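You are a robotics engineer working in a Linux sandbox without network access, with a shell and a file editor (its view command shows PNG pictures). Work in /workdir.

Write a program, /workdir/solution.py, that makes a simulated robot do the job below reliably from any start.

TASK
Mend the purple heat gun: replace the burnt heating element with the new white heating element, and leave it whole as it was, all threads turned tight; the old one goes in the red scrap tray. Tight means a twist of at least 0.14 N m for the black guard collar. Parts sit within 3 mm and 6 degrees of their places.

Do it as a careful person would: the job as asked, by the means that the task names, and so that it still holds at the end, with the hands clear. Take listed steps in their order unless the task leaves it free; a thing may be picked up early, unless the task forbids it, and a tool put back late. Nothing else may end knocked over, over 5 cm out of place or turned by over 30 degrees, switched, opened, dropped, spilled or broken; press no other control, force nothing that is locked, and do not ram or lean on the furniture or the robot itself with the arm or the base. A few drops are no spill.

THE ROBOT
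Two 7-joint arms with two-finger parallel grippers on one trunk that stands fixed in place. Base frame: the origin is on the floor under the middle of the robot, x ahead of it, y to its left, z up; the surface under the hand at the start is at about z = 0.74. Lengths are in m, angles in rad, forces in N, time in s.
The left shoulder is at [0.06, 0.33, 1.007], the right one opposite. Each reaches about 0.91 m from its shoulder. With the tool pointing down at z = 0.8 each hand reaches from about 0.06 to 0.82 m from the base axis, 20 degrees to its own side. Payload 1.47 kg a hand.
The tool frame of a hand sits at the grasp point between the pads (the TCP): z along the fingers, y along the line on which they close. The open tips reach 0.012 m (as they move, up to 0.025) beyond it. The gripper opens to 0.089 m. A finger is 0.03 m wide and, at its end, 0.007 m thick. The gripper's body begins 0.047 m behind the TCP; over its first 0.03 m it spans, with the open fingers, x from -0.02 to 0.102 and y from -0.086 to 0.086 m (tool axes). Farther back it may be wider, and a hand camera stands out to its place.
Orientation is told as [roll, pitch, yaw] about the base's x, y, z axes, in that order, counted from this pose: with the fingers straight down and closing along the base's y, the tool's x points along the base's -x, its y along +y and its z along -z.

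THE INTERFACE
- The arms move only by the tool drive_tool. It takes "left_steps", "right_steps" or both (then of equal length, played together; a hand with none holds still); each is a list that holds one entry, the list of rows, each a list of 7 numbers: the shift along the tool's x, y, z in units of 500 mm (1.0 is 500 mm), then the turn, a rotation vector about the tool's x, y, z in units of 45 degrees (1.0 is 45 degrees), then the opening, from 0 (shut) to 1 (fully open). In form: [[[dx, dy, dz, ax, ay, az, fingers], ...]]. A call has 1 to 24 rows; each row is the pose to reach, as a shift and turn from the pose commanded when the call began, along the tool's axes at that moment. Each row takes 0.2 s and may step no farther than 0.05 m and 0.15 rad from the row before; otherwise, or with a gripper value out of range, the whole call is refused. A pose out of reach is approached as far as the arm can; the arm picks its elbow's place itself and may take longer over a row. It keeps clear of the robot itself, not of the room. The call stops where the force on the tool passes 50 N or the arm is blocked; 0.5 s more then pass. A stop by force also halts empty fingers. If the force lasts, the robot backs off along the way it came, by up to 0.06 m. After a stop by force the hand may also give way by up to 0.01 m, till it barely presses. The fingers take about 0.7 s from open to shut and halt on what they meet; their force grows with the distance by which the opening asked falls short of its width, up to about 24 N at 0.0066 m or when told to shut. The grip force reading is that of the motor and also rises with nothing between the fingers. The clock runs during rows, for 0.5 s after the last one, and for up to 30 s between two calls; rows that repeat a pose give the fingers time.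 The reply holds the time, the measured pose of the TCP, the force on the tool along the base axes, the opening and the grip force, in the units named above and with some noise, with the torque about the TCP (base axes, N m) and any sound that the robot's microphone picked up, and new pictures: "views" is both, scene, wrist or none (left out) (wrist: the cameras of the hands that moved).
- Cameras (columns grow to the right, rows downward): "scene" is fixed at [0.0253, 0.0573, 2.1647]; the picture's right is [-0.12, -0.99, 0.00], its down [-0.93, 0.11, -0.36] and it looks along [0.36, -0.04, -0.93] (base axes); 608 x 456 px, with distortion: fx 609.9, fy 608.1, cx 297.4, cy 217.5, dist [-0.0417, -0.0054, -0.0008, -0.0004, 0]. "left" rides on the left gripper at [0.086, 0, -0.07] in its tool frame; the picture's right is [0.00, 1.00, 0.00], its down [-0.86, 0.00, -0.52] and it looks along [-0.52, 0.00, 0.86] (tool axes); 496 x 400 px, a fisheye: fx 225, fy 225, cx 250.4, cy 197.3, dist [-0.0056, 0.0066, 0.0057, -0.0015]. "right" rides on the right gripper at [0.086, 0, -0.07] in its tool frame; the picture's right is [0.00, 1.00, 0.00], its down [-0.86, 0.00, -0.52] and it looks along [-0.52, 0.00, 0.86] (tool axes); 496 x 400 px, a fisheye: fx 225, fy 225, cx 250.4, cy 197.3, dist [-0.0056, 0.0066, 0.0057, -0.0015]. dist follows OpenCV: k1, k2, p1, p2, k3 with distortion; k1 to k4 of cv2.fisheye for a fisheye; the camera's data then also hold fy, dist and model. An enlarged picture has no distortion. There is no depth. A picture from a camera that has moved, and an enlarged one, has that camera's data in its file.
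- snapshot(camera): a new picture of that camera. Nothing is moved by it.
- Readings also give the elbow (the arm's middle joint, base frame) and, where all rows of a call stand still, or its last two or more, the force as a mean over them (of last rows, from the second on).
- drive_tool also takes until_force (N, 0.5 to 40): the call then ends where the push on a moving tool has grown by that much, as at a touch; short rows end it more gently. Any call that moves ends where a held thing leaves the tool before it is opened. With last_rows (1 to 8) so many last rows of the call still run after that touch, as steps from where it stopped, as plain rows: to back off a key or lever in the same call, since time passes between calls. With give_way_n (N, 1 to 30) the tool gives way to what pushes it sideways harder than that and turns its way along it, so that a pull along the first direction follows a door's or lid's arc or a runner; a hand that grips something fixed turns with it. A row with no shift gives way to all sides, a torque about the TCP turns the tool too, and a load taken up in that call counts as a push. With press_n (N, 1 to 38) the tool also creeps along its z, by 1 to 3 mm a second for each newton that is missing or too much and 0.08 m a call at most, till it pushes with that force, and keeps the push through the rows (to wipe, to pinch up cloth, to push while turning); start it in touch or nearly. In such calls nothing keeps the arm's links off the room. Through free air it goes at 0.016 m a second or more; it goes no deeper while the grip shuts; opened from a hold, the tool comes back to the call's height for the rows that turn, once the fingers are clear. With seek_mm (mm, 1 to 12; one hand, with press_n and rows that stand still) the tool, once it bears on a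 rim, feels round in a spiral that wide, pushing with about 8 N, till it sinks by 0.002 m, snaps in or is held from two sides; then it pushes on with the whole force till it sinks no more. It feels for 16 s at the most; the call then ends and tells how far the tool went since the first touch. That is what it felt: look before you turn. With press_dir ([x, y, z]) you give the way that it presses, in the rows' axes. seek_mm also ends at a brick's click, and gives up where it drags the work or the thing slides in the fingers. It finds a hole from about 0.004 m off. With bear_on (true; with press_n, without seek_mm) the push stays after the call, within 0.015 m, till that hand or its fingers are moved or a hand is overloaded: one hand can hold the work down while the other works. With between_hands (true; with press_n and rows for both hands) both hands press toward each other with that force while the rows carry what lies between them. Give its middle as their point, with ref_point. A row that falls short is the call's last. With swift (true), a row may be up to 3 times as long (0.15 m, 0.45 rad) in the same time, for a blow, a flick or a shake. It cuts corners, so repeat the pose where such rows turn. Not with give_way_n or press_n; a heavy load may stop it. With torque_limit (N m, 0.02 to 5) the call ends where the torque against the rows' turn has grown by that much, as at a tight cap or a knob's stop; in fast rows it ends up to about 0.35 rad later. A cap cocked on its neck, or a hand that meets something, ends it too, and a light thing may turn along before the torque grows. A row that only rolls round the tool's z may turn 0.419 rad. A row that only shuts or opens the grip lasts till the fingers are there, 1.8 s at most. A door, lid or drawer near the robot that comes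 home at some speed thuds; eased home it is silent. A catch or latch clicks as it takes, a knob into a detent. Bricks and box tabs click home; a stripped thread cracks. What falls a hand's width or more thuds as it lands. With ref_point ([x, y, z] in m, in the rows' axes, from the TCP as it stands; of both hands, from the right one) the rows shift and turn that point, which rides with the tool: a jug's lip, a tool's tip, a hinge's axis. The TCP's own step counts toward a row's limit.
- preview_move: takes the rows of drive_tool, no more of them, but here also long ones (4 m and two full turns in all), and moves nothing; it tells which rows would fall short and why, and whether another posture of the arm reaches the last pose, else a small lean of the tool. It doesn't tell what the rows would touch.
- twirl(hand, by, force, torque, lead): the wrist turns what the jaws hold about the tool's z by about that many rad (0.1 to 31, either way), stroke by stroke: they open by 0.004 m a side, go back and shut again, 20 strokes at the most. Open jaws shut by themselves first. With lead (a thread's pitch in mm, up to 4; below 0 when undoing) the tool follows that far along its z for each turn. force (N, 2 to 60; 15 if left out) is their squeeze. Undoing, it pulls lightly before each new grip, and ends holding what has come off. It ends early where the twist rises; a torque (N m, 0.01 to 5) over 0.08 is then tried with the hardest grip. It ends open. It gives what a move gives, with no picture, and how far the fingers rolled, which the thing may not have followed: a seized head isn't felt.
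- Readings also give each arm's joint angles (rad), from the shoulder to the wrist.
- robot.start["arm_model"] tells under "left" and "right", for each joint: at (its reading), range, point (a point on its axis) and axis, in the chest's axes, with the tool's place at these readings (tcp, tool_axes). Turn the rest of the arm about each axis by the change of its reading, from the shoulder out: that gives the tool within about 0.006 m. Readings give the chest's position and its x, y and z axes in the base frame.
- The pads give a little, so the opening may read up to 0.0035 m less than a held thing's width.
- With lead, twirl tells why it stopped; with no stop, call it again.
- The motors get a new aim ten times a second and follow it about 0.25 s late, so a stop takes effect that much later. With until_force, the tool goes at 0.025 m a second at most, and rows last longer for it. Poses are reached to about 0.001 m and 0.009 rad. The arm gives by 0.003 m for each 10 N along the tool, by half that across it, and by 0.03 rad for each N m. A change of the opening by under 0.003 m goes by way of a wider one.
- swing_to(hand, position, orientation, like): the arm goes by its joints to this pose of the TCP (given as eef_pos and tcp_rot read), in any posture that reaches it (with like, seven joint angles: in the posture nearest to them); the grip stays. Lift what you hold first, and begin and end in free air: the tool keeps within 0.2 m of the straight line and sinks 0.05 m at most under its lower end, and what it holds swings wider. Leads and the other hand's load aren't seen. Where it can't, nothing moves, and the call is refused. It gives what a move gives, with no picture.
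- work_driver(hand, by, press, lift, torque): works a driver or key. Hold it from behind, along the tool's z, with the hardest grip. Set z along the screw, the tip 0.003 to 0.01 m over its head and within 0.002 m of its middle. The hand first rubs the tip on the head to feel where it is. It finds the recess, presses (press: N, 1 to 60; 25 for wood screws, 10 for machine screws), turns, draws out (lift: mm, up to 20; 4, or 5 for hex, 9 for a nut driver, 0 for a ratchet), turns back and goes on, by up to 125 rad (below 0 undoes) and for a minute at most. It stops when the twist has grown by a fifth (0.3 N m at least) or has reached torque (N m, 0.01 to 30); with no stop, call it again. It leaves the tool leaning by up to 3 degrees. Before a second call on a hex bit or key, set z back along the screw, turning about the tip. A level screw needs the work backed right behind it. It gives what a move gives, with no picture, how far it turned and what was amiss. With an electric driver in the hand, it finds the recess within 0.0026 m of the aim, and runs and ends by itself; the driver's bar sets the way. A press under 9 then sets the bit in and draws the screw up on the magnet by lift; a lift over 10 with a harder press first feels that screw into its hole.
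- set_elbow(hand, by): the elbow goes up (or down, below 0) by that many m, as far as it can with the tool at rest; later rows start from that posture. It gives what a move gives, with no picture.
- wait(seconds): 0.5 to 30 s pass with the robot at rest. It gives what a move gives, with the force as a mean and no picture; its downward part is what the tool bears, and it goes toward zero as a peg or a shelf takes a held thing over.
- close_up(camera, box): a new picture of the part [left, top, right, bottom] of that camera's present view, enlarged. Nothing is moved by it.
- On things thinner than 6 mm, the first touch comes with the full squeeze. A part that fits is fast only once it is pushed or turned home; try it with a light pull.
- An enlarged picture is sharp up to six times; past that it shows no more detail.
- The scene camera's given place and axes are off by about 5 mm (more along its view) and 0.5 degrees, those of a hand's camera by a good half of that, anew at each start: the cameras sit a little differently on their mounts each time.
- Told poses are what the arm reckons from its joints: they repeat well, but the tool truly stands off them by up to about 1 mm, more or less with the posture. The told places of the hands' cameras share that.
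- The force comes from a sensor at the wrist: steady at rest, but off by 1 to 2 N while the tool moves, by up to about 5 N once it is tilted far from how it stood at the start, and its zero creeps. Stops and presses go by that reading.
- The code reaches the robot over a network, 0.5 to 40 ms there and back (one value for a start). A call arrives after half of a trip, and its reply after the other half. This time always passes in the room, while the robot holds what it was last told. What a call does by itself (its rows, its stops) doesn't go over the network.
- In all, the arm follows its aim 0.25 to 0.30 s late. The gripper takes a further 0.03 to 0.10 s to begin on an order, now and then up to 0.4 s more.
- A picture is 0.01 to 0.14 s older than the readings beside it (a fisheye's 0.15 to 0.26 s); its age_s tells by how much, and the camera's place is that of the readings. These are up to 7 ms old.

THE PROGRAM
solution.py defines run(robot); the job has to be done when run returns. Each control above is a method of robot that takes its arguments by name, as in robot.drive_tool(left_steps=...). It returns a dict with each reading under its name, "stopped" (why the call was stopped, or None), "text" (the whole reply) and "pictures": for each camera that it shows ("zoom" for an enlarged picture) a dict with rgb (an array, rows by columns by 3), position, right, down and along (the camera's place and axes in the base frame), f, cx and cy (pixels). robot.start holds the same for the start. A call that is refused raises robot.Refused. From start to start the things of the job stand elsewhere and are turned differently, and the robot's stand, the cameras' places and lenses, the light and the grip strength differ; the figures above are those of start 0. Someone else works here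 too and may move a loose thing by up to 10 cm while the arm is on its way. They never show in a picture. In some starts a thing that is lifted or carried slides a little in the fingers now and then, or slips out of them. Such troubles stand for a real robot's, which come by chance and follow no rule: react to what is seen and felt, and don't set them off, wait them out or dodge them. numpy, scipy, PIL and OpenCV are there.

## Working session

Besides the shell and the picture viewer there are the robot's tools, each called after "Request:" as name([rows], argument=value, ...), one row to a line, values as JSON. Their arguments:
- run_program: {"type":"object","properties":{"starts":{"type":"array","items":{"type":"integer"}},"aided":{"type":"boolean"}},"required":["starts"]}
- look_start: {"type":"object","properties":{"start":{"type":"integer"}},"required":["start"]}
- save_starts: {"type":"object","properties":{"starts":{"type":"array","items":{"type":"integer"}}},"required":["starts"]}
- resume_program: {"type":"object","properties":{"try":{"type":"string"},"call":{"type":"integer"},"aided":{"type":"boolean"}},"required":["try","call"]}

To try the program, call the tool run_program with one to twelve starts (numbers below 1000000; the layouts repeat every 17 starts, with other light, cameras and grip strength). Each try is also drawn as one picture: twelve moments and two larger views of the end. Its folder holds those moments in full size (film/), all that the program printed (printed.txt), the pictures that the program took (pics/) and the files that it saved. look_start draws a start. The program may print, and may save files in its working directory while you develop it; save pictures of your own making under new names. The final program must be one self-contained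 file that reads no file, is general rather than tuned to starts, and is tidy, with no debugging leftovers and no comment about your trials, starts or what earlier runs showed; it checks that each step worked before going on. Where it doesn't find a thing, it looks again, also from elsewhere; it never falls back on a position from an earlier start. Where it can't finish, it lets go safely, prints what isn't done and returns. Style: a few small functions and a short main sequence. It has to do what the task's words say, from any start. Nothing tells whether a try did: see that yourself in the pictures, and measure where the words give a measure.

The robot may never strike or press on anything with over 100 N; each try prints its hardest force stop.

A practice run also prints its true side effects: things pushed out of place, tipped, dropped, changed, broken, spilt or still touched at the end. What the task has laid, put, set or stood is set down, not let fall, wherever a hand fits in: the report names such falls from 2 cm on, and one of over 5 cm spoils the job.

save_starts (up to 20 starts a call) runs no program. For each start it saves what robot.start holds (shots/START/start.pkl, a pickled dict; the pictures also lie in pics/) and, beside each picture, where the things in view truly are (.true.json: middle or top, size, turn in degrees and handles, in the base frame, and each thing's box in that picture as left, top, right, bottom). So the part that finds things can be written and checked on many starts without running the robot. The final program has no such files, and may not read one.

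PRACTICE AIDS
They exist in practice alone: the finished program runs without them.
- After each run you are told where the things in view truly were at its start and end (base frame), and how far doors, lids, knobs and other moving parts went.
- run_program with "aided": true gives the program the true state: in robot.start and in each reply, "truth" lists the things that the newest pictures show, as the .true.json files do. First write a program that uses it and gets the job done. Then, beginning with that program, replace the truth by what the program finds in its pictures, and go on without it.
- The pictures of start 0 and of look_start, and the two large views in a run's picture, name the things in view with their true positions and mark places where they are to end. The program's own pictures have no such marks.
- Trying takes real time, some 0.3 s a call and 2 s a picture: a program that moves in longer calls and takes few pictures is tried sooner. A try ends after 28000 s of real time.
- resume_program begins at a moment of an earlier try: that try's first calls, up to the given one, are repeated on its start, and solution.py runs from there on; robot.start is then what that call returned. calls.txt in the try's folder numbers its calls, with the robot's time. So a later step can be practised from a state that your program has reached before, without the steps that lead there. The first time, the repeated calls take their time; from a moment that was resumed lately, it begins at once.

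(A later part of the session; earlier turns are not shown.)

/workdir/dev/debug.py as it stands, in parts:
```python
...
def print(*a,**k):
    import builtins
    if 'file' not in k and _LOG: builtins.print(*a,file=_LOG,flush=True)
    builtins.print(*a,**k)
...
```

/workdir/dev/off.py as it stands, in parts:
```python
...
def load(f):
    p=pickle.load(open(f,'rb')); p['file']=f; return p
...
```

```bash
cd /workdir; cut -c1-230 runs/017_start20/log.txt | grep -v "patch" | sed -n 18,200p
```

```text
   travel l [0.524 0.169 1.025] [0.   0.   0.27] 3s [-0.1  0.   0.4  1.8 -0.   1.3 -2.5] search<lay_out
011 t56 l white  0.29 [0.6521, 0.1474, 0.7529] d[127.6 -21.9  -2.1] [90.5  4.9  0. ] err [ 122.1 -227.6   -0.1] tilt 90 yaw 3.0 | 3s spy<search<lay_out
012 t56 l white  0.10 [0.6276, 0.1225, 0.7527] d[-24.4 -25.   -2.3] [-89.5   1.8   0. ] err [  97.6 -252.5   -0.3] tilt 90 yaw 3.0 | 2s spy<search<lay_out
   travel l [0.484 0.12  1.025] [0.   0.   0.14] 7s [-0.  -0.   0.5  1.9  0.   1.3 -2.5] search<lay_out
013 t62 l white  0.22 [0.6194, 0.1459, 0.7588] d[135.   25.9   3.8] [91.9 -0.2  0. ] err [  89.4 -229.1    5.8] tilt 90 yaw 3.0 | 3s spy<search<lay_out
   travel l [0.64  0.141 1.025] [0.   0.   0.29] 5s [ 0.   0.5  0.4  1.2 -0.2  1.5 -2.4] search<lay_out
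014 t67 l white  0.37 [0.5979, 0.1124, 0.7725] d[-106.6   -7.6   17.5] [180. -90.   0.] err [  67.9 -262.6   19.5] tilt 90 yaw 3.0 | 3s spy<search<lay_out
015 t67 l white  0.34 [0.5993, 0.1119, 0.7765] d[ 1.4 -0.5 21.5] [180. -90.   0.] err [  69.3 -263.1   23.5] tilt 90 yaw 3.0 | 3s spy<search<lay_out
016 t67 l white  0.32 [0.7623, 0.0958, 0.7587] d[ 24.4 -15.8   3.7] [-86.5  -0.4   0. ] err [ 232.3 -279.2    5.7] tilt 90 yaw 3.0 | 3s spy<search<lay_out
   travel l [0.484 0.36  1.025] [0.   0.   0.67] 10s [-0.3 -0.2  0.2  2.1  0.   1.3 -2.6] search<lay_out
017 t78 l white  0.99 [0.5297, 0.3757, 0.7524] d[45.2 15.7 -2.6] [93.  -4.1  0. ] err [-0.3  0.7 -0.6] tilt 90 yaw 3.0 | 3s spy<search<lay_out
018 t78 l white  1.45 [0.5284, 0.3744, 0.7548] d[-1.3 -1.3 -0.2] [92.9 -0.4  0. ] err [-1.6 -0.6  1.8] tilt 90 yaw 3.0 | 3s spy<search<lay_out
   travel l [0.529 0.362 0.822] [ 0.    0.   -1.52] 13s [-0.2  0.2  0.1  2.2 -0.1  0.7  1.6] pick<lay_out
019 t98 l white  1.42 [0.5295, 0.3752, 0.7537] d[ 1.1  0.8 -1.3] [93.2  0.1  0.8] err [-0.5  0.2  0.7] tilt 90 yaw 3.0 | 2s confirm<pick<lay_out
   travel l [ 0.475 -0.092  0.81 ] [-0.01  0.   -1.57] 16s [ 0.8  0.6  0.   1.7 -0.   0.9  2.4] set_down<put_aside<lay_out
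020 t122 l white  1.25 [0.4747, -0.0795, 0.7924] d[0.2 0.6 0.9] [0.5 0.5 8. ] err [-0.3  0.5  1.4] tilt 89 yaw 0.0 | 1s measure_hold<set_down<put_aside<lay_out
   aim [0.4748, -0.0927, 0.7687] [-0.016  0.009 -1.571]
   touch True l [0.475, -0.0923, 0.7699] open 0.0255 set_down<put_aside<lay_out
== step 2 unscrew the collar call 85 t 136.2
   travel l [0.644 0.069 0.985] [0.   0.   0.18] 10s [ 0.5  0.6 -0.1  1.1  0.   1.4 -2.6] over_gun<sight<unscrew<pick<take_off
021 t146 l tube 1.47 [0.6441, 0.0689, 0.897] d[-0.3 -0.4 -2. ] [-0.  0.  0.] err [-0.9 -1.1 -2. ] tilt 0 yaw -90.0 | 0s sight<unscrew<pick<take_off
   >> 203.6 left ['fingers rolled: -14.835', 'strokes: 5', 'stopped: it has come off its thread and is still held'] twirl<unscrew<pick<take_off
   travel l [0.474 0.12  0.816] [0.  0.  0.2] 20s [ 0.6  0.2 -0.1  2.3  0.   0.7 -2.5] set_down<put_aside<take_off
022 t223 l collar 0.81 [0.4717, 0.1197, 0.7886] d[-2.4 -1.  -5.9] [ 0.5 -2.2 -0. ] err [-3.3 -1.3  6.6] tilt 1 yaw 87.0 | 1s measure_hold<set_down<put_aside<take_off
   aim [0.4776, 0.1216, 0.7818] [-0.009  0.039  0.204]
   touch True l [0.4777, 0.122, 0.7896] open 0.0501 set_down<put_aside<take_off
== step 3 take off the tube call 110 t 236.4
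   travel l [0.644 0.069 0.964] [0.   0.   0.18] 4s [ 0.5  0.6 -0.1  1.2  0.1  1.3 -2.6] pick<take_off
023 t241 l tube 1.64 [0.6443, 0.0691, 0.8989] d[0.1 0.1 1.8] [ 0.2  0.1 -0. ] err [ 0.3 -0.9 -0.1] tilt 0 yaw -90.0 | 0s confirm<pick<take_off
   travel l [0.474 0.25  0.83 ] [0.  0.  0.2] 10s [ 0.3  0.1 -0.2  2.4  0.   0.7 -2.8] set_down<put_aside<take_off
024 t258 l tube 1.69 [0.4734, 0.2501, 0.8134] d[ 0.  -0.2  0.5] [ 0.6 -0.2  0. ] err [ 0.4 -0.9  0.4] tilt 0 yaw -89.0 | 1s measure_hold<set_down<put_aside<take_off
   aim [0.4738, 0.2505, 0.7898] [-0.013  0.002  0.199]
   touch True l [0.4737, 0.25, 0.7905] open 0.0319 set_down<put_aside<take_off
== step 4 put the burnt element in the tray call 134 t 271.8
   travel r [0.635 0.069 0.965] [ 0.   -0.61  0.  ] 7s [ 0.8  0.5 -0.1  1.6 -0.6  0.7 -2.1] pick<fetch<scrap
025 t282 r burnt  1.02 [0.6435, 0.0708, 0.89] d[-0.9  1.5  0.5] [ 0.1 -0.6  0. ] err [-1.5 -0.2 -0. ] tilt 0 yaw -90.0 | 1s confirm<pick<fetch<scrap
   >> 291.1 right ['heard: pop'] rise<travel<look_for_tray<scrap
   travel r [ 0.638 -0.365  0.985] [ 0.    0.96 -1.57] 5s [ 0.9 -0.4 -0.1  2.3 -0.6  0.9 -2.1] look_for_tray<scrap
Trouble: it found no way there; nothing moved
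   travel r [ 0.473 -0.025  0.803] [ 0.    0.96 -1.57] 10s [ 0.6  0.4 -0.3  2.2  1.6  1.  -2.5] set_down<put_aside<free_hands<recover
026 t305 r burnt  0.98 [0.4731, 0.0001, 0.7922] d[-1.4  0.4 -1.5] [-0.  -0.1  5.7] err [ 0.1 -0.9  0.2] tilt 89 yaw -179.0 | 1s measure_hold<set_down<put_aside<free_hands<recover
   aim [0.4749, -0.0261, 0.7635] [ 0.003  0.979 -1.562]
   touch True r [0.4747, -0.0261, 0.766] open 0.026 set_down<put_aside<free_hands<recover
== step 4 put the burnt element in the tray call 164 t 318.1
   travel r [ 0.474 -0.012  0.822] [ 0.    0.   -1.57] 8s [ 0.8  0.4 -0.1  2.   0.1  0.8 -1. ] pick<fetch<scrap
027 t327 r burnt  1.19 [0.4738, 0.0016, 0.7542] d[-0.1  1.7 -0.8] [90.7  0.5 12.1] err [-0.2  0.6  1.2] tilt 90 yaw -179.0 | 2s confirm<pick<fetch<scrap
   travel r [ 0.673 -0.226  0.985] [-0.21  0.   -1.57] 6s [ 0.2  0.9 -0.2  0.7  0.2  1.8 -1.5] look_for_tray<scrap
   travel r [ 0.635 -0.242  0.814] [-0.21  0.   -1.57] 6s [ 0.3  0.7 -0.3  1.5  0.2  1.2 -1.5] set_down<scrap
028 t348 r burnt  0.77 [0.6296, -0.229, 0.7961] d[-1.9  0.9 -0.1] [ 0.7 -0.6 -9.2] err [-0.4  0.   1.1] tilt 90 yaw -180.0 | 1s measure_hold<set_down<scrap
   aim [0.6366, -0.2427, 0.7745] [-0.209 -0.004 -1.573]
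   touch True r [0.6373, -0.2431, 0.7757] open 0.0255 set_down<scrap
029 t358 r burnt  1.04 [0.6297, -0.2317, 0.7565] d[-3.  -1.2  1.5] [90.2  1.5 12.3] err [ 0.7 -0.7 -0.5] tilt 90 yaw 180.0 | 2s confirm<scrap
   travel r [ 0.667 -0.23   0.985] [-0.21  0.   -1.57] 6s [ 0.2  0.8 -0.2  0.8  0.2  1.8 -1.5] look_for_tray<scrap
== step 5 plug in the white element call 196 t 364.2
   travel r [ 0.475 -0.106  0.818] [ 0.    0.96 -1.56] 8s [ 0.2  0.3 -0.1  2.3  1.4  1.  -2.5] pick<fetch<plug_in
030 t373 r white  1.57 [0.4736, -0.0816, 0.7532] d[-1.1 -1.9 -1.8] [90.  -0.4 11.2] err [-0.4 -1.6  0.2] tilt 90 yaw 0.0 | 2s confirm<pick<fetch<plug_in
031 t383 r white  1.16 [0.4725, -0.081, 0.7828] d[-0.7  0.7 -0.3] [-0.3 -0.2  1.1] err [-0.5 -1.  -0.2] tilt 90 yaw 0.0 | 1s measure_hold<plug_in
   travel r [0.659 0.066 0.96 ] [ 0.   -0.61 -0.21] 11s [ 0.8  0.6 -0.1  1.4 -0.6  0.8 -1.9] plug_in
032 t394 r socket 1.77 [0.6423, 0.0709, 0.8709] d[-1.8  1.9  0.9] [-0.   0.   0.1]  | 0s plug_in
   aim [0.6278, 0.0747, 0.917] [-0.004 -0.624 -0.208]
033 t396 r white  1.26 [0.6419, 0.0726, 0.9214] d[-0.6  1.5  0.5] [ 0.2  0.7 -0.2] err [-1.1  0.6  0.4] tilt 0 yaw 89.0 | 1s measure_hold<insert<plug_in
   aim [0.6287, 0.073, 0.9167] [-0.003 -0.61  -0.205]
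   touch True r [0.6288, 0.0726, 0.9303] open 0.0255 insert<plug_in
   touch True r [0.6286, 0.0739, 0.9305] open 0.0255 insert<plug_in
   >> 407.6 right ['heard: snap'] touch<insert<plug_in
   touch True r [0.6299, 0.0731, 0.9194] open 0.0255 insert<plug_in
   touch True r [0.629, 0.0727, 0.9194] open 0.0255 insert<plug_in
   touch True r [0.628, 0.0729, 0.9199] open 0.0255 insert<plug_in
   touch True r [0.63, 0.0729, 0.9197] open 0.0255 insert<plug_in
   touch True r [0.63, 0.0733, 0.9196] open 0.0255 insert<plug_in
034 t422 r white  1.15 [0.643, 0.0707, 0.9113] d[-0.2 -0.3 -3.1] [ -0.1   0.6 -11.5] err [-1.  -0.3  0.3] tilt 0 yaw 90.0 | 1s measure_hold<insert<plug_in
   aim [0.629, 0.0707, 0.92] [-0.006 -0.601 -0.002]
   >> 425.2 right ['heard: pop'] settle<insert<plug_in
   touch True r [0.6281, 0.071, 0.9306] open 0.026 insert<plug_in
   touch True r [0.6288, 0.0702, 0.9307] open 0.026 insert<plug_in
   touch True r [0.6293, 0.0717, 0.9308] open 0.026 insert<plug_in
   touch True r [0.6295, 0.0712, 0.9308] open 0.026 insert<plug_in
   touch True r [0.6288, 0.0703, 0.9308] open 0.026 insert<plug_in
   touch True r [0.6288, 0.0705, 0.9304] open 0.026 insert<plug_in
   touch True r [0.63, 0.0705, 0.9307] open 0.026 insert<plug_in
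   touch True r [0.6283, 0.0702, 0.9307] open 0.026 insert<plug_in
   touch True r [0.6291, 0.0699, 0.9307] open 0.026 insert<plug_in
   touch True r [0.6287, 0.0721, 0.9308] open 0.026 insert<plug_in
   touch True r [0.6308, 0.071, 0.9306] open 0.026 insert<plug_in
   touch True r [0.6283, 0.0702, 0.9306] open 0.026 insert<plug_in
   touch True r [0.6278, 0.0722, 0.9305] open 0.026 insert<plug_in
   touch True r [0.6281, 0.0699, 0.9309] open 0.026 insert<plug_in
   touch True r [0.6286, 0.0724, 0.9303] open 0.026 insert<plug_in
   touch True r [0.6303, 0.0694, 0.9307] open 0.026 insert<plug_in
   touch True r [0.6293, 0.0723, 0.9306] open 0.026 insert<plug_in
   touch True r [0.6313, 0.0699, 0.9307] open 0.026 insert<plug_in
   touch True r [0.6303, 0.0716, 0.9306] open 0.026 insert<plug_in
035 t484 r white  1.26 [0.6441, 0.0715, 0.9138] d[ 0.7  0.1 -0.1] [0.1 0.4 0.6] err [-0.9 -0.5  0.8] tilt 1 yaw 94.0 | 1s measure_hold<insert<plug_in
   aim [0.6285, 0.0707, 0.9201] [-0.004 -0.593 -0.014]
   touch True r [0.6288, 0.0708, 0.9307] open 0.026 insert<plug_in
   touch True r [0.628, 0.0708, 0.931] open 0.026 insert<plug_in
   touch True r [0.6286, 0.0699, 0.9306] open 0.026 insert<plug_in
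   touch True r [0.6282, 0.0713, 0.9309] open 0.026 insert<plug_in
   touch True r [0.6295, 0.071, 0.9309] open 0.026 insert<plug_in
   touch True r [0.628, 0.07, 0.9307] open 0.026 insert<plug_in
   touch True r [0.6278, 0.0722, 0.9309] open 0.026 insert<plug_in
   touch True r [0.6294, 0.0699, 0.9309] open 0.026 insert<plug_in
   touch True r [0.6291, 0.0715, 0.9307] open 0.026 insert<plug_in
   touch True r [0.627, 0.0705, 0.9307] open 0.026 insert<plug_in
   touch True r [0.6291, 0.0693, 0.9309] open 0.026 insert<plug_in
   touch True r [0.6284, 0.0728, 0.9309] open 0.026 insert<plug_in
   touch True r [0.63, 0.071, 0.9307] open 0.026 insert<plug_in
   touch True r [0.6271, 0.0706, 0.9308] open 0.026 insert<plug_in
   touch True r [0.6274, 0.0714, 0.9308] open 0.026 insert<plug_in
   touch True r [0.6284, 0.0692, 0.9308] open 0.026 insert<plug_in
   touch True r [0.6292, 0.0726, 0.9309] open 0.026 insert<plug_in
   touch True r [0.6301, 0.0699, 0.931] open 0.026 insert<plug_in
   touch True r [0.6302, 0.0718, 0.9308] open 0.026 insert<plug_in
   touch True r [0.6268, 0.0693, 0.9307] open 0.026 insert<plug_in
   touch True r [0.6271, 0.0721, 0.9308] open 0.026 insert<plug_in
   touch True r [0.6303, 0.0691, 0.9295] open 0.026 insert<plug_in
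   touch True r [0.6302, 0.0721, 0.9306] open 0.026 insert<plug_in
   touch True r [0.6264, 0.0708, 0.9307] open 0.026 insert<plug_in
   touch True r [0.6287, 0.0685, 0.9307] open 0.026 insert<plug_in
   touch True r [0.6305, 0.071, 0.9309] open 0.026 insert<plug_in
   touch True r [0.627, 0.0699, 0.9308] open 0.026 insert<plug_in
   touch True r [0.6261, 0.072, 0.9308] open 0.026 insert<plug_in
   touch True r [0.6283, 0.069, 0.9308] open 0.026 insert<plug_in
   touch True r [0.6278, 0.0725, 0.931] open 0.026 insert<plug_in
   touch True r [0.63, 0.0688, 0.9292] open 0.026 insert<plug_in
   touch True r [0.631, 0.0708, 0.9308] open 0.026 insert<plug_in
   touch True r [0.6306, 0.0717, 0.9307] open 0.026 insert<plug_in
TROUBLE ('the white element does not go in',) insert<plug_in call 400
Trouble: the white element does not go in
   travel r [ 0.474 -0.109  0.807] [ 0.    0.96 -1.57] 13s [ 0.1  0.3  0.1  2.3  1.4  0.9 -2.5] set_down<put_aside<free_hands<recover
036 t600 r white  1.21 [0.473, -0.079, 0.7927] d[-1.2  0.5 -0.9] [ 0.3 -0.4  3.5] err [-0.  -1.   0.7] tilt 89 yaw 0.0 | 1s measure_hold<set_down<put_aside<free_hands<recover
   aim [0.4748, -0.1101, 0.7679] [ 0.005  0.97  -1.569]
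   touch True r [0.4756, -0.1106, 0.7686] open 0.026 set_down<put_aside<free_hands<recover
== step 5 plug in the white element call 415 t 613.2
   travel r [ 0.475 -0.106  0.818] [ 0.    0.96 -1.57] 6s [ 0.1  0.3  0.1  2.3  1.3  1.  -2.5] pick<fetch<plug_in
037 t621 r white  1.47 [0.4753, -0.0804, 0.7543] d[ 0.3  0.1 -0.7] [90.8  0.3 10.1] err [ 0.3 -1.4  1.3] tilt 90 yaw 1.0 | 2s confirm<pick<fetch<plug_in
038 t630 r white  1.17 [0.4742, -0.0799, 0.783] d[-1.   0.5 -1. ] [-0.3 -0.6  0.5] err [ 0.2 -0.9  0. ] tilt 90 yaw 1.0 | 1s measure_hold<plug_in
   travel r [0.659 0.066 0.96 ] [ 0.   -0.61 -0.19] 12s [ 0.6  0.6  0.1  1.4 -0.7  0.9 -1.9] plug_in
039 t642 r socket 1.77 [0.643, 0.0692, 0.8712] d[-1.1  0.3  1.2] [-0.   0.  -0.2]  | 0s plug_in
   aim [0.6291, 0.0728, 0.9174] [ 0.003 -0.617 -0.194]
040 t643 r white  1.26 [0.6419, 0.07, 0.9219] d[-1.3  1.6  0.8] [-0.1  0.6 -0.3] err [-1.1  0.   0.9] tilt 0 yaw 89.0 | 1s measure_hold<insert<plug_in
   aim [0.6307, 0.0712, 0.9168] [-0.002 -0.607 -0.186]
   >> 649.5 right ['heard: snap'] touch<insert<plug_in
   touch True r [0.6311, 0.0713, 0.9163] open 0.0255 insert<plug_in
   touch True r [0.6318, 0.0714, 0.9163] open 0.0255 plug_in
== step 6 put the tube back call 443 t 657.3
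   travel l [0.644 0.069 0.985] [0.   0.   0.18] 392s [ 0.4  0.6  0.   1.1 -0.   1.4 -2.5] over_gun<sight<put_on<refit_tube
041 t666 l white  0.85 [0.6447, 0.0671, 0.8895] d[ 0.6 -1.8  0. ] [-0.  0.  0.] err [-0.3 -1.9 -0.5] tilt 0 yaw 89.0 | 0s sight<put_on<refit_tube
   travel l [0.474 0.25  0.841] [0.   0.   0.41] 6s [ 0.3  0.  -0.1  2.4  0.   0.7 -2.5] pick<fetch<put_on<refit_tube
042 t674 l tube 1.76 [0.4742, 0.2497, 0.7732] d[ 0.2  0.2 -1.8] [-0.  0.  0.] err [ 0.2 -0.3  0.2] tilt 0 yaw -89.0 | 1s confirm<pick<fetch<put_on<refit_tube
   travel l [0.645 0.067 0.985] [0.   0.   0.18] 6s [ 0.4  0.6 -0.   1.1  0.   1.4 -2.6] over_gun<put_on<refit_tube
043 t688 l tube 1.69 [0.6461, 0.0666, 0.9696] d[0.5 0.5 0.1] [0.2 0.2 0. ] err [ 0.1 -1.4  0.6] tilt 0 yaw -98.0 | 1s measure_hold<insert<put_on<refit_tube
   aim [0.6435, 0.0672, 0.9163] [-0.003  0.     0.176]
   touch True l [0.6435, 0.0672, 0.9207] open 0.0319 insert<put_on<refit_tube
   touch True l [0.6432, 0.0668, 0.9205] open 0.0319 insert<put_on<refit_tube
   touch True l [0.6433, 0.0662, 0.9203] open 0.0319 insert<put_on<refit_tube
   touch True l [0.6437, 0.068, 0.9164] open 0.0319 insert<put_on<refit_tube
   travel l [0.645 0.067 0.985] [0.   0.   0.18] 4s [ 0.4  0.6 -0.   1.1  0.   1.4 -2.5] over_gun<sight<refit_tube
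044 t711 l tube 1.51 [0.6443, 0.0677, 0.899] d[-0.5  0.6 -0. ] [-0.  0.  0.] err [-0.7 -1.3 -0. ] tilt 0 yaw -98.0 | 0s sight<refit_tube
== step 7 screw the collar on tight call 480 t 711.4
   travel l [0.644 0.068 0.985] [0.   0.   0.18] 1s [ 0.4  0.6 -0.   1.1  0.   1.4 -2.5] over_gun<sight<put_on<refit_collar
045 t713 l tube 1.47 [0.6444, 0.0676, 0.8989] d[ 0.1 -0.1 -0.1] [-0.  0.  0.] err [-0.6 -1.4 -0.1] tilt 0 yaw -98.0 | 0s sight<put_on<refit_collar
   travel l [0.474 0.121 0.833] [0.   0.   0.13] 6s [ 0.4  0.2  0.1  2.2 -0.   0.7 -2.5] pick<fetch<put_on<refit_collar
046 t720 l collar 1.28 [0.4774, 0.1221, 0.7561] d[ 3.1  1.5 -0.9] [-0.  0.  0.] err [-0.6 -0.9  1.1] tilt 0 yaw 87.0 | 1s confirm<pick<fetch<put_on<refit_collar
   travel l [0.644 0.068 0.985] [0.   0.   0.18] 5s [ 0.4  0.6  0.   1.1 -0.   1.4 -2.5] over_gun<put_on<refit_collar
047 t732 l collar 1.08 [0.6454, 0.0667, 0.9651] d[ 0.2 -0.1 -0.3] [ 0.4  0.7 -0. ] err [-0.6 -1.3  1.1] tilt 1 yaw 89.0 | 1s measure_hold<insert<put_on<refit_collar
   aim [0.6439, 0.0681, 0.8963] [-0.014 -0.007  0.18 ]
   touch True l [0.6448, 0.0686, 0.9551] open 0.0507 insert<put_on<refit_collar
   touch True l [0.6436, 0.0679, 0.9549] open 0.0507 insert<put_on<refit_collar
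   touch True l [0.6432, 0.0674, 0.9015] open 0.0507 insert<put_on<refit_collar
   touch True l [0.6442, 0.0684, 0.8972] open 0.0507 insert<put_on<refit_collar
   >> 816.6 left ['fingers rolled: 12.165', 'strokes: 6', 'stopped: the twist at the wrist rose to the torque asked for'] twirl<refit_collar
   travel l [0.644 0.068 0.985] [0.   0.   0.18] 6s [ 0.2  0.7  0.4  1.1 -0.3  1.4 -2.4] over_gun<sight<refit_collar
048 t823 l tube 1.42 [0.6462, 0.0698, 0.8987] d[ 1.9  2.3 -0.3] [-0.  0.  0.] err [ 0.2 -0.2 -0.3] tilt 0 yaw -96.0 | 0s sight<refit_collar
049 t823 l collar 0.85 [0.6452, 0.0694, 0.8691] d[-1.  -0.4 -0.9] [-0.  0.  0.] err [-0.8 -0.6 -0.9] tilt 0 yaw 88.0 | 0s refit_collar
```

View /workdir/runs/017_start20/film.png

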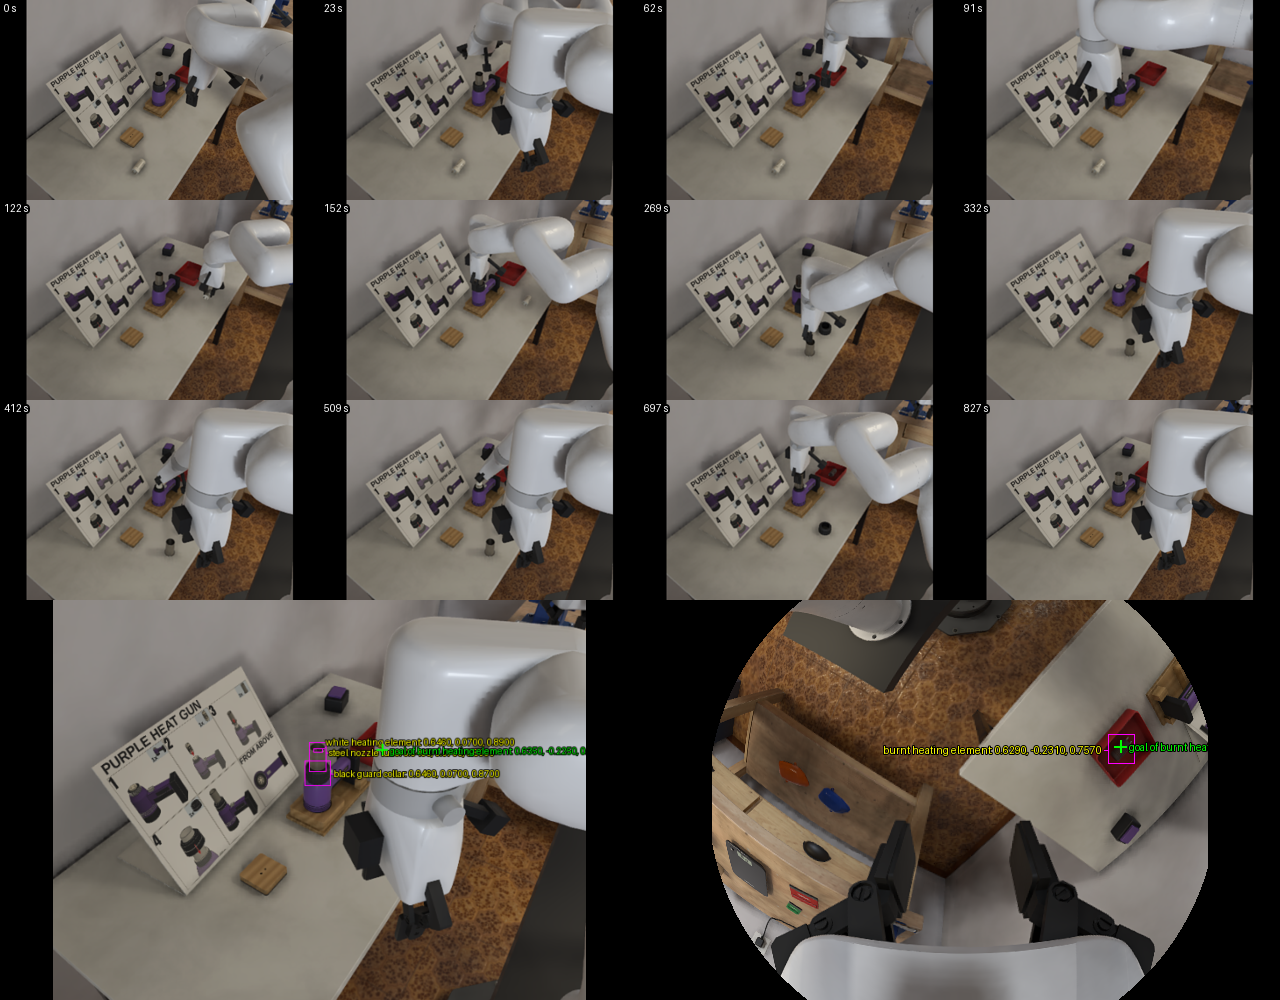

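```bash
cd /workdir && python dev/off.py 3 500 runs/017_start20/033_white.pkl runs/017_start20/034_white.pkl runs/017_start20/035_white.pkl; python - <<'P'
import pickle
for n in ('033_white','034_white','035_white'):
    d=pickle.load(open(f'/workdir/runs/017_start20/{n}.pkl','rb'))
    print(n,[(t['name'][:12],t.get('centre'),t.get('yaw'),t.get('tilt')) for t in d['truth']],[round(s,2) for s,_ in d['out']])
P
cut -c1-230 runs/017_start28/log.txt | grep -v "patch" | sed -n 2,200p
```

```text
033_white [('steel nozzle', [0.474, 0.25, 0.773], -89.0, 0), ('white heatin', [0.643, 0.072, 0.921], 89.0, 0), ('black guard ', [0.478, 0.123, 0.755], 87.0, 0), ('burnt heatin', [0.629, -0.231, 0.757], 180.0, 90), ('red scrap tr', None, -90.0, None), ('purple heat ', [0.644, 0.014, 0.81], -90.0, 0), ('heat gun lea', [0.838, 0.201, 0.873], -86.0, 0), ('spares block', [0.635, 0.28, 0.749], -90.0, 0), ('red scrap tr', [0.635, -0.225, 0.757], -90.0, 0)] [np.float64(1.26), np.float64(1.26), np.float64(1.26), np.float64(1.25)]
034_white [('steel nozzle', [0.474, 0.25, 0.773], -89.0, 0), ('white heatin', [0.644, 0.071, 0.911], 90.0, 0), ('black guard ', [0.478, 0.123, 0.755], 87.0, 0), ('burnt heatin', [0.629, -0.231, 0.757], 180.0, 90), ('red scrap tr', None, -90.0, None), ('purple heat ', [0.644, 0.014, 0.831], -90.0, 0), ('heat gun lea', [0.838, 0.201, 0.873], -86.0, 0), ('spares block', [0.635, 0.28, 0.749], -90.0, 0), ('red scrap tr', [0.635, -0.225, 0.757], -90.0, 0)] [np.float64(1.15), np.float64(1.14), np.float64(1.14), np.float64(1.14)]
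035_white [('steel nozzle', [0.474, 0.25, 0.773], -89.0, 0), ('white heatin', [0.645, 0.072, 0.913], 94.0, 1), ('black guard ', [0.478, 0.123, 0.755], 87.0, 0), ('burnt heatin', [0.629, -0.231, 0.757], 180.0, 90), ('red scrap tr', None, -90.0, None), ('purple heat ', [0.645, 0.012, 0.81], -90.0, 0), ('heat gun lea', [0.838, 0.201, 0.873], -86.0, 0), ('spares block', [0.635, 0.28, 0.749], -90.0, 0), ('red scrap tr', [0.635, -0.225, 0.757], -90.0, 0)] [np.float64(1.26), np.float64(1.26), np.float64(1.26), np.float64(1.26)]
   travel r [ 0.49  -0.101  1.1  ] [0.   0.   0.09] 6s [ 1.7  0.1 -1.3  1.6  0.1  1.5 -2.8] find_nozzle<survey
001 t8 r tube 1.35 [0.6033, -0.0798, 0.895] d[22.9 51.4 -4. ] [-0.  0.  0.] err [ 8.3  0.2 -4. ] tilt 0 yaw -90.0 | 1s find_nozzle<survey
   travel l [ 0.622 -0.087  1.017] [ 0.   -0.61 -0.35] 15s [ 1.   0.3 -0.3  1.8 -0.2  0.5 -2.6] calibrate<survey
002 t21 l tube 1.29 [0.5966, -0.0809, 0.899] d[-6.7 -1.  -0. ] [-0.  0.  0.] err [ 1.6 -0.9 -0. ] tilt 0 yaw -90.0 | 0s calibrate<survey
003 t24 l tube 1.25 [0.5963, -0.0792, 0.8983] d[-7.1  0.6 -0.7] [-0.  0.  0.] err [ 1.3  0.8 -0.7] tilt 0 yaw -90.0 | 0s calibrate<survey
004 t27 l tube 1.37 [0.5953, -0.0791, 0.8988] d[-8.   0.7 -0.2] [-0.  0.  0.] err [ 0.3  0.9 -0.2] tilt 0 yaw -90.0 | 0s calibrate<survey
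   cal left [ 0.595 -0.081  0.932] [-1.4 -1.1  1.4] [-0.01  0.03 -0.01]
   travel r [ 0.594 -0.081  0.977] [ 0.    0.   -3.36] 26s [ 0.4  0.4  0.   1.5 -0.   1.3  0.7] calibrate<survey
005 t40 r tube 1.62 [0.5912, -0.0802, 0.8965] d[-3.3  0.9 -2.5] [-0.  0.  0.] err [-3.8 -0.2 -2.5] tilt 0 yaw -90.0 | 0s calibrate<survey
006 t45 r tube 1.60 [0.5959, -0.0846, 0.897] d[ 1.5 -3.5 -2. ] [-0.  0.  0.] err [ 0.9 -4.6 -2. ] tilt 0 yaw -90.0 | 0s calibrate<survey
007 t49 r tube 1.41 [0.6006, -0.08, 0.8968] d[ 6.1  1.1 -2.2] [-0.  0.  0.] err [ 5.6  0.  -2.2] tilt 0 yaw -90.0 | 0s calibrate<survey
008 t51 r tube 1.38 [0.6003, -0.0783, 0.8996] d[5.8 2.7 0.6] [-0.  0.  0.] err [5.3 1.7 0.6] tilt 0 yaw -90.0 | 0s calibrate<survey
009 t54 r tube 1.47 [0.6005, -0.081, 0.8994] d[6.1 0.1 0.4] [-0.  0.  0.] err [ 5.5 -1.   0.4] tilt 0 yaw -90.0 | 0s calibrate<survey
010 t56 r tube 1.50 [0.5998, -0.0832, 0.899] d[ 5.3 -2.1  0. ] [-0.  0.  0.] err [ 4.8 -3.2  0. ] tilt 0 yaw -90.0 | 0s calibrate<survey
   cal right [ 0.596 -0.08   0.932] [-4.1 -1.   2.2] [-0.03  0.13  0.02]
== step 1 lay out the white element call 41 t 56.2
   travel l [0.476 0.02  1.025] [ 0.    0.   -0.04] 34s [ 0.7  0.1 -0.1  1.7  0.   1.3 -2.5] search<lay_out
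011 t66 l white  0.18 [0.6073, -0.0128, 0.7513] d[131.6 -32.6  -3.7] [-95.2  -1.4   0. ] err [-119.7  108.2   -1.7] tilt 90 yaw -52.0 | 3s spy<search<lay_out
   travel l [0.436 0.12  1.025] [0.   0.   0.09] 4s [ 0.6 -0.2 -0.1  2.1 -0.   1.3 -2.5] search<lay_out
012 t70 l white  0.15 [0.548, 0.1027, 0.7686] d[112.3 -17.3  13.6] [180. -90.   0.] err [-179.   223.7   15.6] tilt 90 yaw -52.0 | 3s spy<search<lay_out
   travel l [0.635 0.127 1.025] [0.   0.   0.26] 5s [ 0.5  0.5 -0.2  1.2  0.1  1.4 -2.6] search<lay_out
013 t75 l white  0.35 [0.7117, 0.1006, 0.7765] d[ 55.9 -19.4  21.5] [180. -90.   0.] err [-15.3 221.6  23.5] tilt 90 yaw -52.0 | 3s spy<search<lay_out
014 t75 l white  0.28 [0.7141, 0.1018, 0.7696] d[ 2.4  1.2 14.6] [180. -90.   0.] err [-12.9 222.8  16.6] tilt 90 yaw -52.0 | 3s spy<search<lay_out
015 t75 l white  0.32 [0.5336, 0.1121, 0.7764] d[-1.8 -0.5 21.4] [180. -90.   0.] err [-193.4  233.1   23.4] tilt 90 yaw -52.0 | 3s spy<search<lay_out
   travel l [0.436 0.36  1.025] [0.   0.   0.68] 11s [ 0.3 -0.4 -0.4  2.2 -0.1  1.3 -2.4] search<lay_out
016 t86 l white  0.10 [0.5707, 0.4395, 0.7577] d[134.9  79.5   2.7] [-104.3    4.9    0. ] err [-156.3  560.5    4.7] tilt 90 yaw -52.0 | 3s spy<search<lay_out
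   travel r [ 0.436 -0.12   1.025] [ 0.    0.   -0.09] 34s [ 0.2 -0.2  0.3  2.   0.   1.3 -2.6] search<lay_out
017 t94 r white  0.14 [0.5707, -0.0034, 0.7574] d[135.  116.6   2.4] [106.2  -4.    0. ] err [-156.3  117.6    4.4] tilt 90 yaw -52.0 | 3s spy<search<lay_out
   travel l [0.656 0.36  1.025] [0.   0.   0.65] 11s [-0.   0.4 -0.   1.3  0.   1.4 -2.6] search<lay_out
018 t102 l white  0.39 [0.7039, 0.2341, 0.7686] d[  48.2 -125.9   13.6] [180. -90.   0.] err [-23.1 355.1  15.6] tilt 90 yaw -52.0 | 3s spy<search<lay_out
019 t102 l white  0.29 [0.6996, 0.2348, 0.7737] d[-4.3  0.7 18.7] [180. -90.   0.] err [-27.4 355.8  20.7] tilt 90 yaw -52.0 | 3s spy<search<lay_out
020 t102 l white  0.32 [0.6954, 0.3238, 0.7536] d[ 1.2  0.3 -1.4] [6.4 4.4 0. ] err [-31.6 444.8   0.6] tilt 90 yaw -52.0 | 3s spy<search<lay_out
   travel r [ 0.635 -0.127  1.025] [ 0.    0.   -0.26] 21s [ 0.4  0.5 -0.   1.2  0.   1.4 -2.5] search<lay_out
021 t121 r white  0.67 [0.729, -0.12, 0.7515] d[73.2 -0.  -3.5] [39.7 -0.9  0. ] err [ 2.   1.  -1.5] tilt 90 yaw -52.0 | 3s spy<search<lay_out
022 t121 r white  1.14 [0.7282, -0.12, 0.7534] d[-0.8  0.  -1.6] [38.6 -0.1  0. ] err [1.2 1.  0.4] tilt 90 yaw -52.0 | 2s spy<search<lay_out
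   travel r [ 0.719 -0.127  0.82 ] [0.   0.   0.67] 17s [ 0.3  1.   0.   1.  -0.   1.2  2.8] pick<lay_out
023 t145 r white  1.23 [0.7281, -0.1215, 0.7537] d[-0.1 -1.5 -1.3] [38.4  0.5 -1.8] err [ 1.1 -0.5  0.7] tilt 90 yaw -52.0 | 2s confirm<pick<lay_out
   travel r [0.425 0.068 0.81 ] [-0.02  0.    1.57] 12s [ 0.6  0.4  0.2  2.  -0.2  0.7  2.5] set_down<put_aside<lay_out
024 t166 r white  0.94 [0.427, 0.0802, 0.7907] d[ 1.3  1.5 -1.5] [  0.1  -0.9 -34.9] err [ 1.   1.2 -0.3] tilt 90 yaw 0.0 | 1s measure_hold<set_down<put_aside<lay_out
   aim [0.4242, 0.0666, 0.7718] [-0.028  0.009  1.576]
   touch True r [0.4242, 0.0664, 0.7711] open 0.026 set_down<put_aside<lay_out
== step 2 unscrew the collar call 100 t 180.8
   travel r [ 0.596 -0.08   0.985] [ 0.    0.   -0.16] 10s [ 0.5  0.4 -0.1  1.4  0.   1.3 -2.6] over_gun<sight<unscrew<pick<take_off
025 t190 r tube 1.59 [0.5962, -0.0802, 0.8994] d[ 0.4 -0.   0.4] [-0.  0.  0.] err [ 1.2 -0.2  0.4] tilt 0 yaw -90.0 | 0s sight<unscrew<pick<take_off
   >> 256.1 right ['fingers rolled: -12.741', 'strokes: 5', 'stopped: it has come off its thread and is still held'] twirl<unscrew<pick<take_off
   travel r [ 0.426 -0.12   0.816] [ 0.   0.  -0.2] 10s [ 0.1  0.1  0.4  2.4 -0.1  0.6 -2.4] set_down<put_aside<take_off
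026 t266 r collar 1.09 [0.4271, -0.1207, 0.7934] d[ 1.7 -0.6 -0.8] [ 1.5  0.2 -0. ] err [ 1.1 -0.7  0.4] tilt 1 yaw -92.0 | 1s measure_hold<set_down<put_aside<take_off
   aim [0.4243, -0.119, 0.7768] [-0.026 -0.003 -0.202]
   touch True r [0.4241, -0.1192, 0.7775] open 0.0512 set_down<put_aside<take_off
== step 3 take off the tube call 124 t 279.3
   travel r [ 0.596 -0.08   0.966] [ 0.    0.   -0.16] 3s [ 0.1  0.4  0.4  1.5 -0.2  1.2 -2.4] pick<take_off
027 t284 r tube 1.63 [0.5949, -0.0804, 0.8994] d[-1.3 -0.2 -0. ] [0.4 0.6 0. ] err [ 0.9 -0.4  0.4] tilt 0 yaw -89.0 | 0s confirm<pick<take_off
   travel r [ 0.426 -0.25   0.83 ] [ 0.   0.  -0.2] 10s [-0.1 -0.1  0.3  2.6  0.   0.6 -2.8] set_down<put_aside<take_off
028 t298 r tube 1.68 [0.4257, -0.2501, 0.8108] d[-0.  -0.1 -1.9] [-0.2  0.1  0. ] err [ 1.7 -0.1 -0.2] tilt 0 yaw -87.0 | 1s measure_hold<set_down<put_aside<take_off
   aim [0.4264, -0.2495, 0.7921] [-0.005 -0.008 -0.197]
   touch True r [0.4257, -0.2496, 0.7924] open 0.0315 set_down<put_aside<take_off
== step 4 put the burnt element in the tray call 146 t 312.2
   travel r [ 0.586 -0.08   0.965] [ 0.   -0.61  0.  ] 4s [ 0.   0.1  0.5  2.1 -0.7  0.5 -2.1] pick<fetch<scrap
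029 t317 r burnt  1.20 [0.5946, -0.0807, 0.8895] d[-1.2 -0.5  0. ] [0.2 0.1 0. ] err [ 0.6 -0.7 -0.5] tilt 0 yaw -89.0 | 1s confirm<pick<fetch<scrap
   >> 325.6 right ['heard: pop'] rise<travel<look_for_tray<scrap
   travel r [ 0.584 -0.511  0.985] [ 0.    0.96 -1.57] 8s [-0.9  0.7  0.3  1.2  0.6  1.8 -2.1] look_for_tray<scrap
   travel r [ 0.586 -0.379  0.807] [ 0.    0.96 -1.57] 7s [-0.7  0.8  0.4  1.7  0.6  1.3 -2.3] set_down<scrap
030 t339 r burnt  1.04 [0.5873, -0.3551, 0.7971] d[ 1.3 -0.8  0.1] [-0.1 -0.2  7.3] err [ 1.3 -0.1  0.1] tilt 89 yaw -180.0 | 1s measure_hold<set_down<scrap
   aim [0.5851, -0.3785, 0.7672] [-0.007  0.966 -1.578]
   touch True r [0.5849, -0.3787, 0.7705] open 0.0255 set_down<scrap
031 t349 r burnt  1.31 [0.5862, -0.354, 0.7573] d[0.4 0.1 2.3] [90.3  0.1  9.8] err [ 1.2 -0.   0.3] tilt 90 yaw -180.0 | 2s confirm<scrap
   travel r [ 0.586 -0.493  0.985] [ 0.    0.96 -1.57] 6s [-0.9  0.7  0.4  1.2  0.6  1.8 -2.1] look_for_tray<scrap
== step 5 plug in the white element call 179 t 355.9
   travel r [0.426 0.054 0.818] [ 0.    0.96 -1.56] 11s [ 1.4  0.5 -0.9  2.3  1.9  1.1 -2.4] pick<fetch<plug_in
032 t368 r white  1.75 [0.4242, 0.0777, 0.7528] d[-1.6 -2.1 -2.2] [90.2 -0.2 12.5] err [ 1.2 -0.3 -0.2] tilt 90 yaw 0.0 | 2s confirm<pick<fetch<plug_in
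033 t377 r white  1.27 [0.4255, 0.0777, 0.7828] d[1.4 0.3 0.8] [ 0.2 -0.2 -2. ] err [ 0.5 -0.3  0.8] tilt 90 yaw 0.0 | 1s measure_hold<plug_in
   travel r [ 0.611 -0.083  0.96 ] [ 0.   -0.61 -0.19] 12s [ 0.5  0.2 -0.   2.  -0.7  0.6 -1.9] plug_in
034 t389 r socket 1.86 [0.5943, -0.0808, 0.8699] d[-1.9 -0.6 -0.1] [-0.   0.   0.5]  | 0s plug_in
   aim [0.5796, -0.0794, 0.9154] [ 0.01  -0.619 -0.188]
035 t390 r white  1.34 [0.5954, -0.0818, 0.9189] d[ 1.1 -1.4 -0.7] [-0.3  0.1  0.1] err [ 0.4  0.2 -0.1] tilt 0 yaw 90.0 | 1s measure_hold<insert<plug_in
   aim [0.5785, -0.0778, 0.9161] [ 0.003 -0.619 -0.185]
   >> 394.6 right ['heard: snap'] touch<insert<plug_in
   touch True r [0.5786, -0.0777, 0.9161] open 0.0255 insert<plug_in
   touch True r [0.579, -0.0776, 0.9159] open 0.0255 plug_in
== step 6 put the tube back call 208 t 402.5
   travel r [ 0.596 -0.08   0.985] [ 0.    0.   -0.16] 2s [ 0.4  0.4  0.   1.4 -0.   1.3 -2.5] over_gun<sight<put_on<refit_tube
036 t404 r white  0.79 [0.5946, -0.0814, 0.8895] d[-1.6 -1.2  0. ] [-0.  0.  0.] err [ 0.6 -0.4 -0.5] tilt 0 yaw 91.0 | 0s sight<put_on<refit_tube
   travel r [ 0.426 -0.25   0.84 ] [ 0.    0.   -0.38] 7s [ 0.3 -0.1 -0.1  2.6 -0.   0.7 -2.5] pick<fetch<put_on<refit_tube
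037 t412 r tube 0.09 [0.4229, -0.2622, 0.7789] d[ -2.7 -12.    3.9] [-0.  0.  0.] err [ 54.9 -13.2   5.9] tilt 0 yaw -88.0 | 1s confirm<pick<fetch<put_on<refit_tube
   travel r [ 0.426 -0.25   1.025] [ 0.    0.   -0.38] 6s [ 0.3 -0.3 -0.1  2.2 -0.   1.3 -2.5] search<pick<fetch<put_on<refit_tube
038 t419 r tube 1.65 [0.3035, -0.367, 0.7592] d[-122.1 -116.9  -15.8] [-178.9   88.9   -1.1] err [ -64.5 -118.   -13.8] tilt 0 yaw -88.0 | 3s spy<search<pick<fetch<put_on<refit_tube
039 t419 r tube 1.44 [0.3034, -0.3453, 0.7615] d[ -0.1  21.8 -13.5] [178.1  88.8   1.9] err [-64.6 -96.3 -11.5] tilt 0 yaw -88.0 | 2s spy<search<pick<fetch<put_on<refit_tube
   travel r [ 0.303 -0.345  0.828] [ 0.  0. -0.] 6s [ 0.4 -0.7 -0.6  3.  -0.5  0.8 -2.8] pick<fetch<put_on<refit_tube
040 t431 r tube 0.33 [0.2929, -0.3572, 0.7576] d[-10.5 -12.   -0.6] [76.3  0.8 -0. ] err [ -75.1 -108.2  -15.4] tilt 0 yaw -88.0 | 1s confirm<pick<fetch<put_on<refit_tube
   travel r [ 0.303 -0.345  1.025] [ 0.    0.   -0.66] 6s [ 0.3 -0.9 -0.3  2.5 -0.2  1.5 -2.3] search<pick<fetch<put_on<refit_tube
041 t438 r tube 1.13 [0.3697, -0.2482, 0.7721] d[66.3 97.1 -2.9] [-0.  0.  0.] err [ 1.7  0.8 -0.9] tilt 0 yaw -88.0 | 3s spy<search<pick<fetch<put_on<refit_tube
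042 t438 r tube 1.41 [0.37, -0.2482, 0.7724] d[ 0.3  0.  -2.6] [-0.  0.  0.] err [ 2.   0.8 -0.6] tilt 0 yaw -88.0 | 2s spy<search<pick<fetch<put_on<refit_tube
   travel r [ 0.37  -0.248  0.839] [ 0.    0.   -0.34] 6s [ 0.5 -0.3 -0.3  2.7 -0.1  0.7 -2.4] pick<fetch<put_on<refit_tube
043 t450 r tube 1.72 [0.3696, -0.2494, 0.7726] d[-0.5 -1.3 -2.4] [-0.  0.  0.] err [ 1.6 -0.4 -0.4] tilt 0 yaw -88.0 | 1s confirm<pick<fetch<put_on<refit_tube
   travel r [ 0.595 -0.081  0.985] [ 0.    0.   -0.16] 6s [ 0.6  0.4 -0.2  1.5  0.1  1.3 -2.6] over_gun<put_on<refit_tube
044 t462 r tube 1.68 [0.5941, -0.0816, 0.9687] d[-0.1 -1.   0.4] [ 0.2  0.  -0. ] err [ 1.1 -0.6 -0.3] tilt 1 yaw -77.0 | 0s measure_hold<insert<put_on<refit_tube
   aim [0.5954, -0.0808, 0.9158] [-0.008  0.001 -0.162]
   touch True r [0.5943, -0.0805, 0.9198] open 0.0325 insert<put_on<refit_tube
   touch True r [0.5951, -0.0814, 0.9201] open 0.0325 insert<put_on<refit_tube
   touch True r [0.5949, -0.0813, 0.92] open 0.0325 insert<put_on<refit_tube
   touch True r [0.5955, -0.0798, 0.9199] open 0.0325 insert<put_on<refit_tube
   touch True r [0.5969, -0.0815, 0.9196] open 0.0325 insert<put_on<refit_tube
   touch True r [0.5946, -0.0811, 0.9201] open 0.0325 insert<put_on<refit_tube
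   touch True r [0.5951, -0.0799, 0.92] open 0.0325 insert<put_on<refit_tube
   touch True r [0.5967, -0.0814, 0.92] open 0.0325 insert<put_on<refit_tube
   touch True r [0.5963, -0.0811, 0.9158] open 0.0325 insert<put_on<refit_tube
   travel r [ 0.595 -0.081  0.985] [ 0.    0.   -0.16] 4s [ 0.5  0.4 -0.1  1.5  0.1  1.3 -2.6] over_gun<sight<refit_tube
045 t503 r tube 1.65 [0.5953, -0.0812, 0.8987] d[ 0.7  0.2 -0.3] [-0.  0.  0.] err [ 1.3 -0.2 -0.3] tilt 0 yaw -78.0 | 0s sight<refit_tube
== step 7 screw the collar on tight call 277 t 503.0
   travel r [ 0.595 -0.081  0.985] [ 0.    0.   -0.16] 1s [ 0.5  0.4 -0.1  1.4  0.1  1.3 -2.6] over_gun<sight<put_on<refit_collar
046 t504 r tube 1.65 [0.5954, -0.0811, 0.8989] d[ 0.1  0.1 -0.1] [-0.  0.  0.] err [ 1.4 -0.1 -0.1] tilt 0 yaw -78.0 | 0s sight<put_on<refit_collar
   travel r [ 0.426 -0.12   0.826] [ 0.    0.   -0.08] 7s [ 0.6  0.1 -0.1  2.4  0.   0.7 -2.5] pick<fetch<put_on<refit_collar
047 t512 r collar 1.12 [0.4256, -0.1199, 0.7556] d[-0.3  0.4 -1.4] [-0.  0.  0.] err [0.6 0.1 0.6] tilt 0 yaw -92.0 | 1s confirm<pick<fetch<put_on<refit_collar
   travel r [ 0.595 -0.081  0.985] [ 0.    0.   -0.16] 5s [ 0.6  0.4 -0.1  1.4  0.1  1.3 -2.6] over_gun<put_on<refit_collar
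048 t525 r collar 1.10 [0.5961, -0.0812, 0.966] d[ 0.1 -0.7  0.1] [-0.2  0.5  0. ] err [ 1.1 -0.2  1. ] tilt 0 yaw -96.0 | 0s measure_hold<insert<put_on<refit_collar
   aim [0.5957, -0.0808, 0.8957] [ 0.001 -0.008 -0.164]
   touch True r [0.5956, -0.0811, 0.8967] open 0.052 insert<put_on<refit_collar
   >> 588.8 right ['fingers rolled: 12.706', 'strokes: 6', 'stopped: the twist at the wrist rose to the torque asked for'] twirl<refit_collar
   travel r [ 0.595 -0.081  0.985] [ 0.    0.   -0.16] 11s [ 0.5  0.4 -0.1  1.4  0.   1.3 -2.6] over_gun<sight<refit_collar
049 t600 r tube 1.55 [0.5964, -0.0813, 0.8973] d[ 1.1 -0.3 -1.7] [-0.  0.  0.] err [ 0.4 -0.3 -1.7] tilt 0 yaw -78.0 | 0s sight<refit_collar
050 t600 r collar 0.81 [0.5968, -0.0809, 0.8701] d[0.4 0.4 0.1] [-0.  0.  0.] err [0.8 0.1 0.1] tilt 0 yaw -96.0 | 0s refit_collar
```

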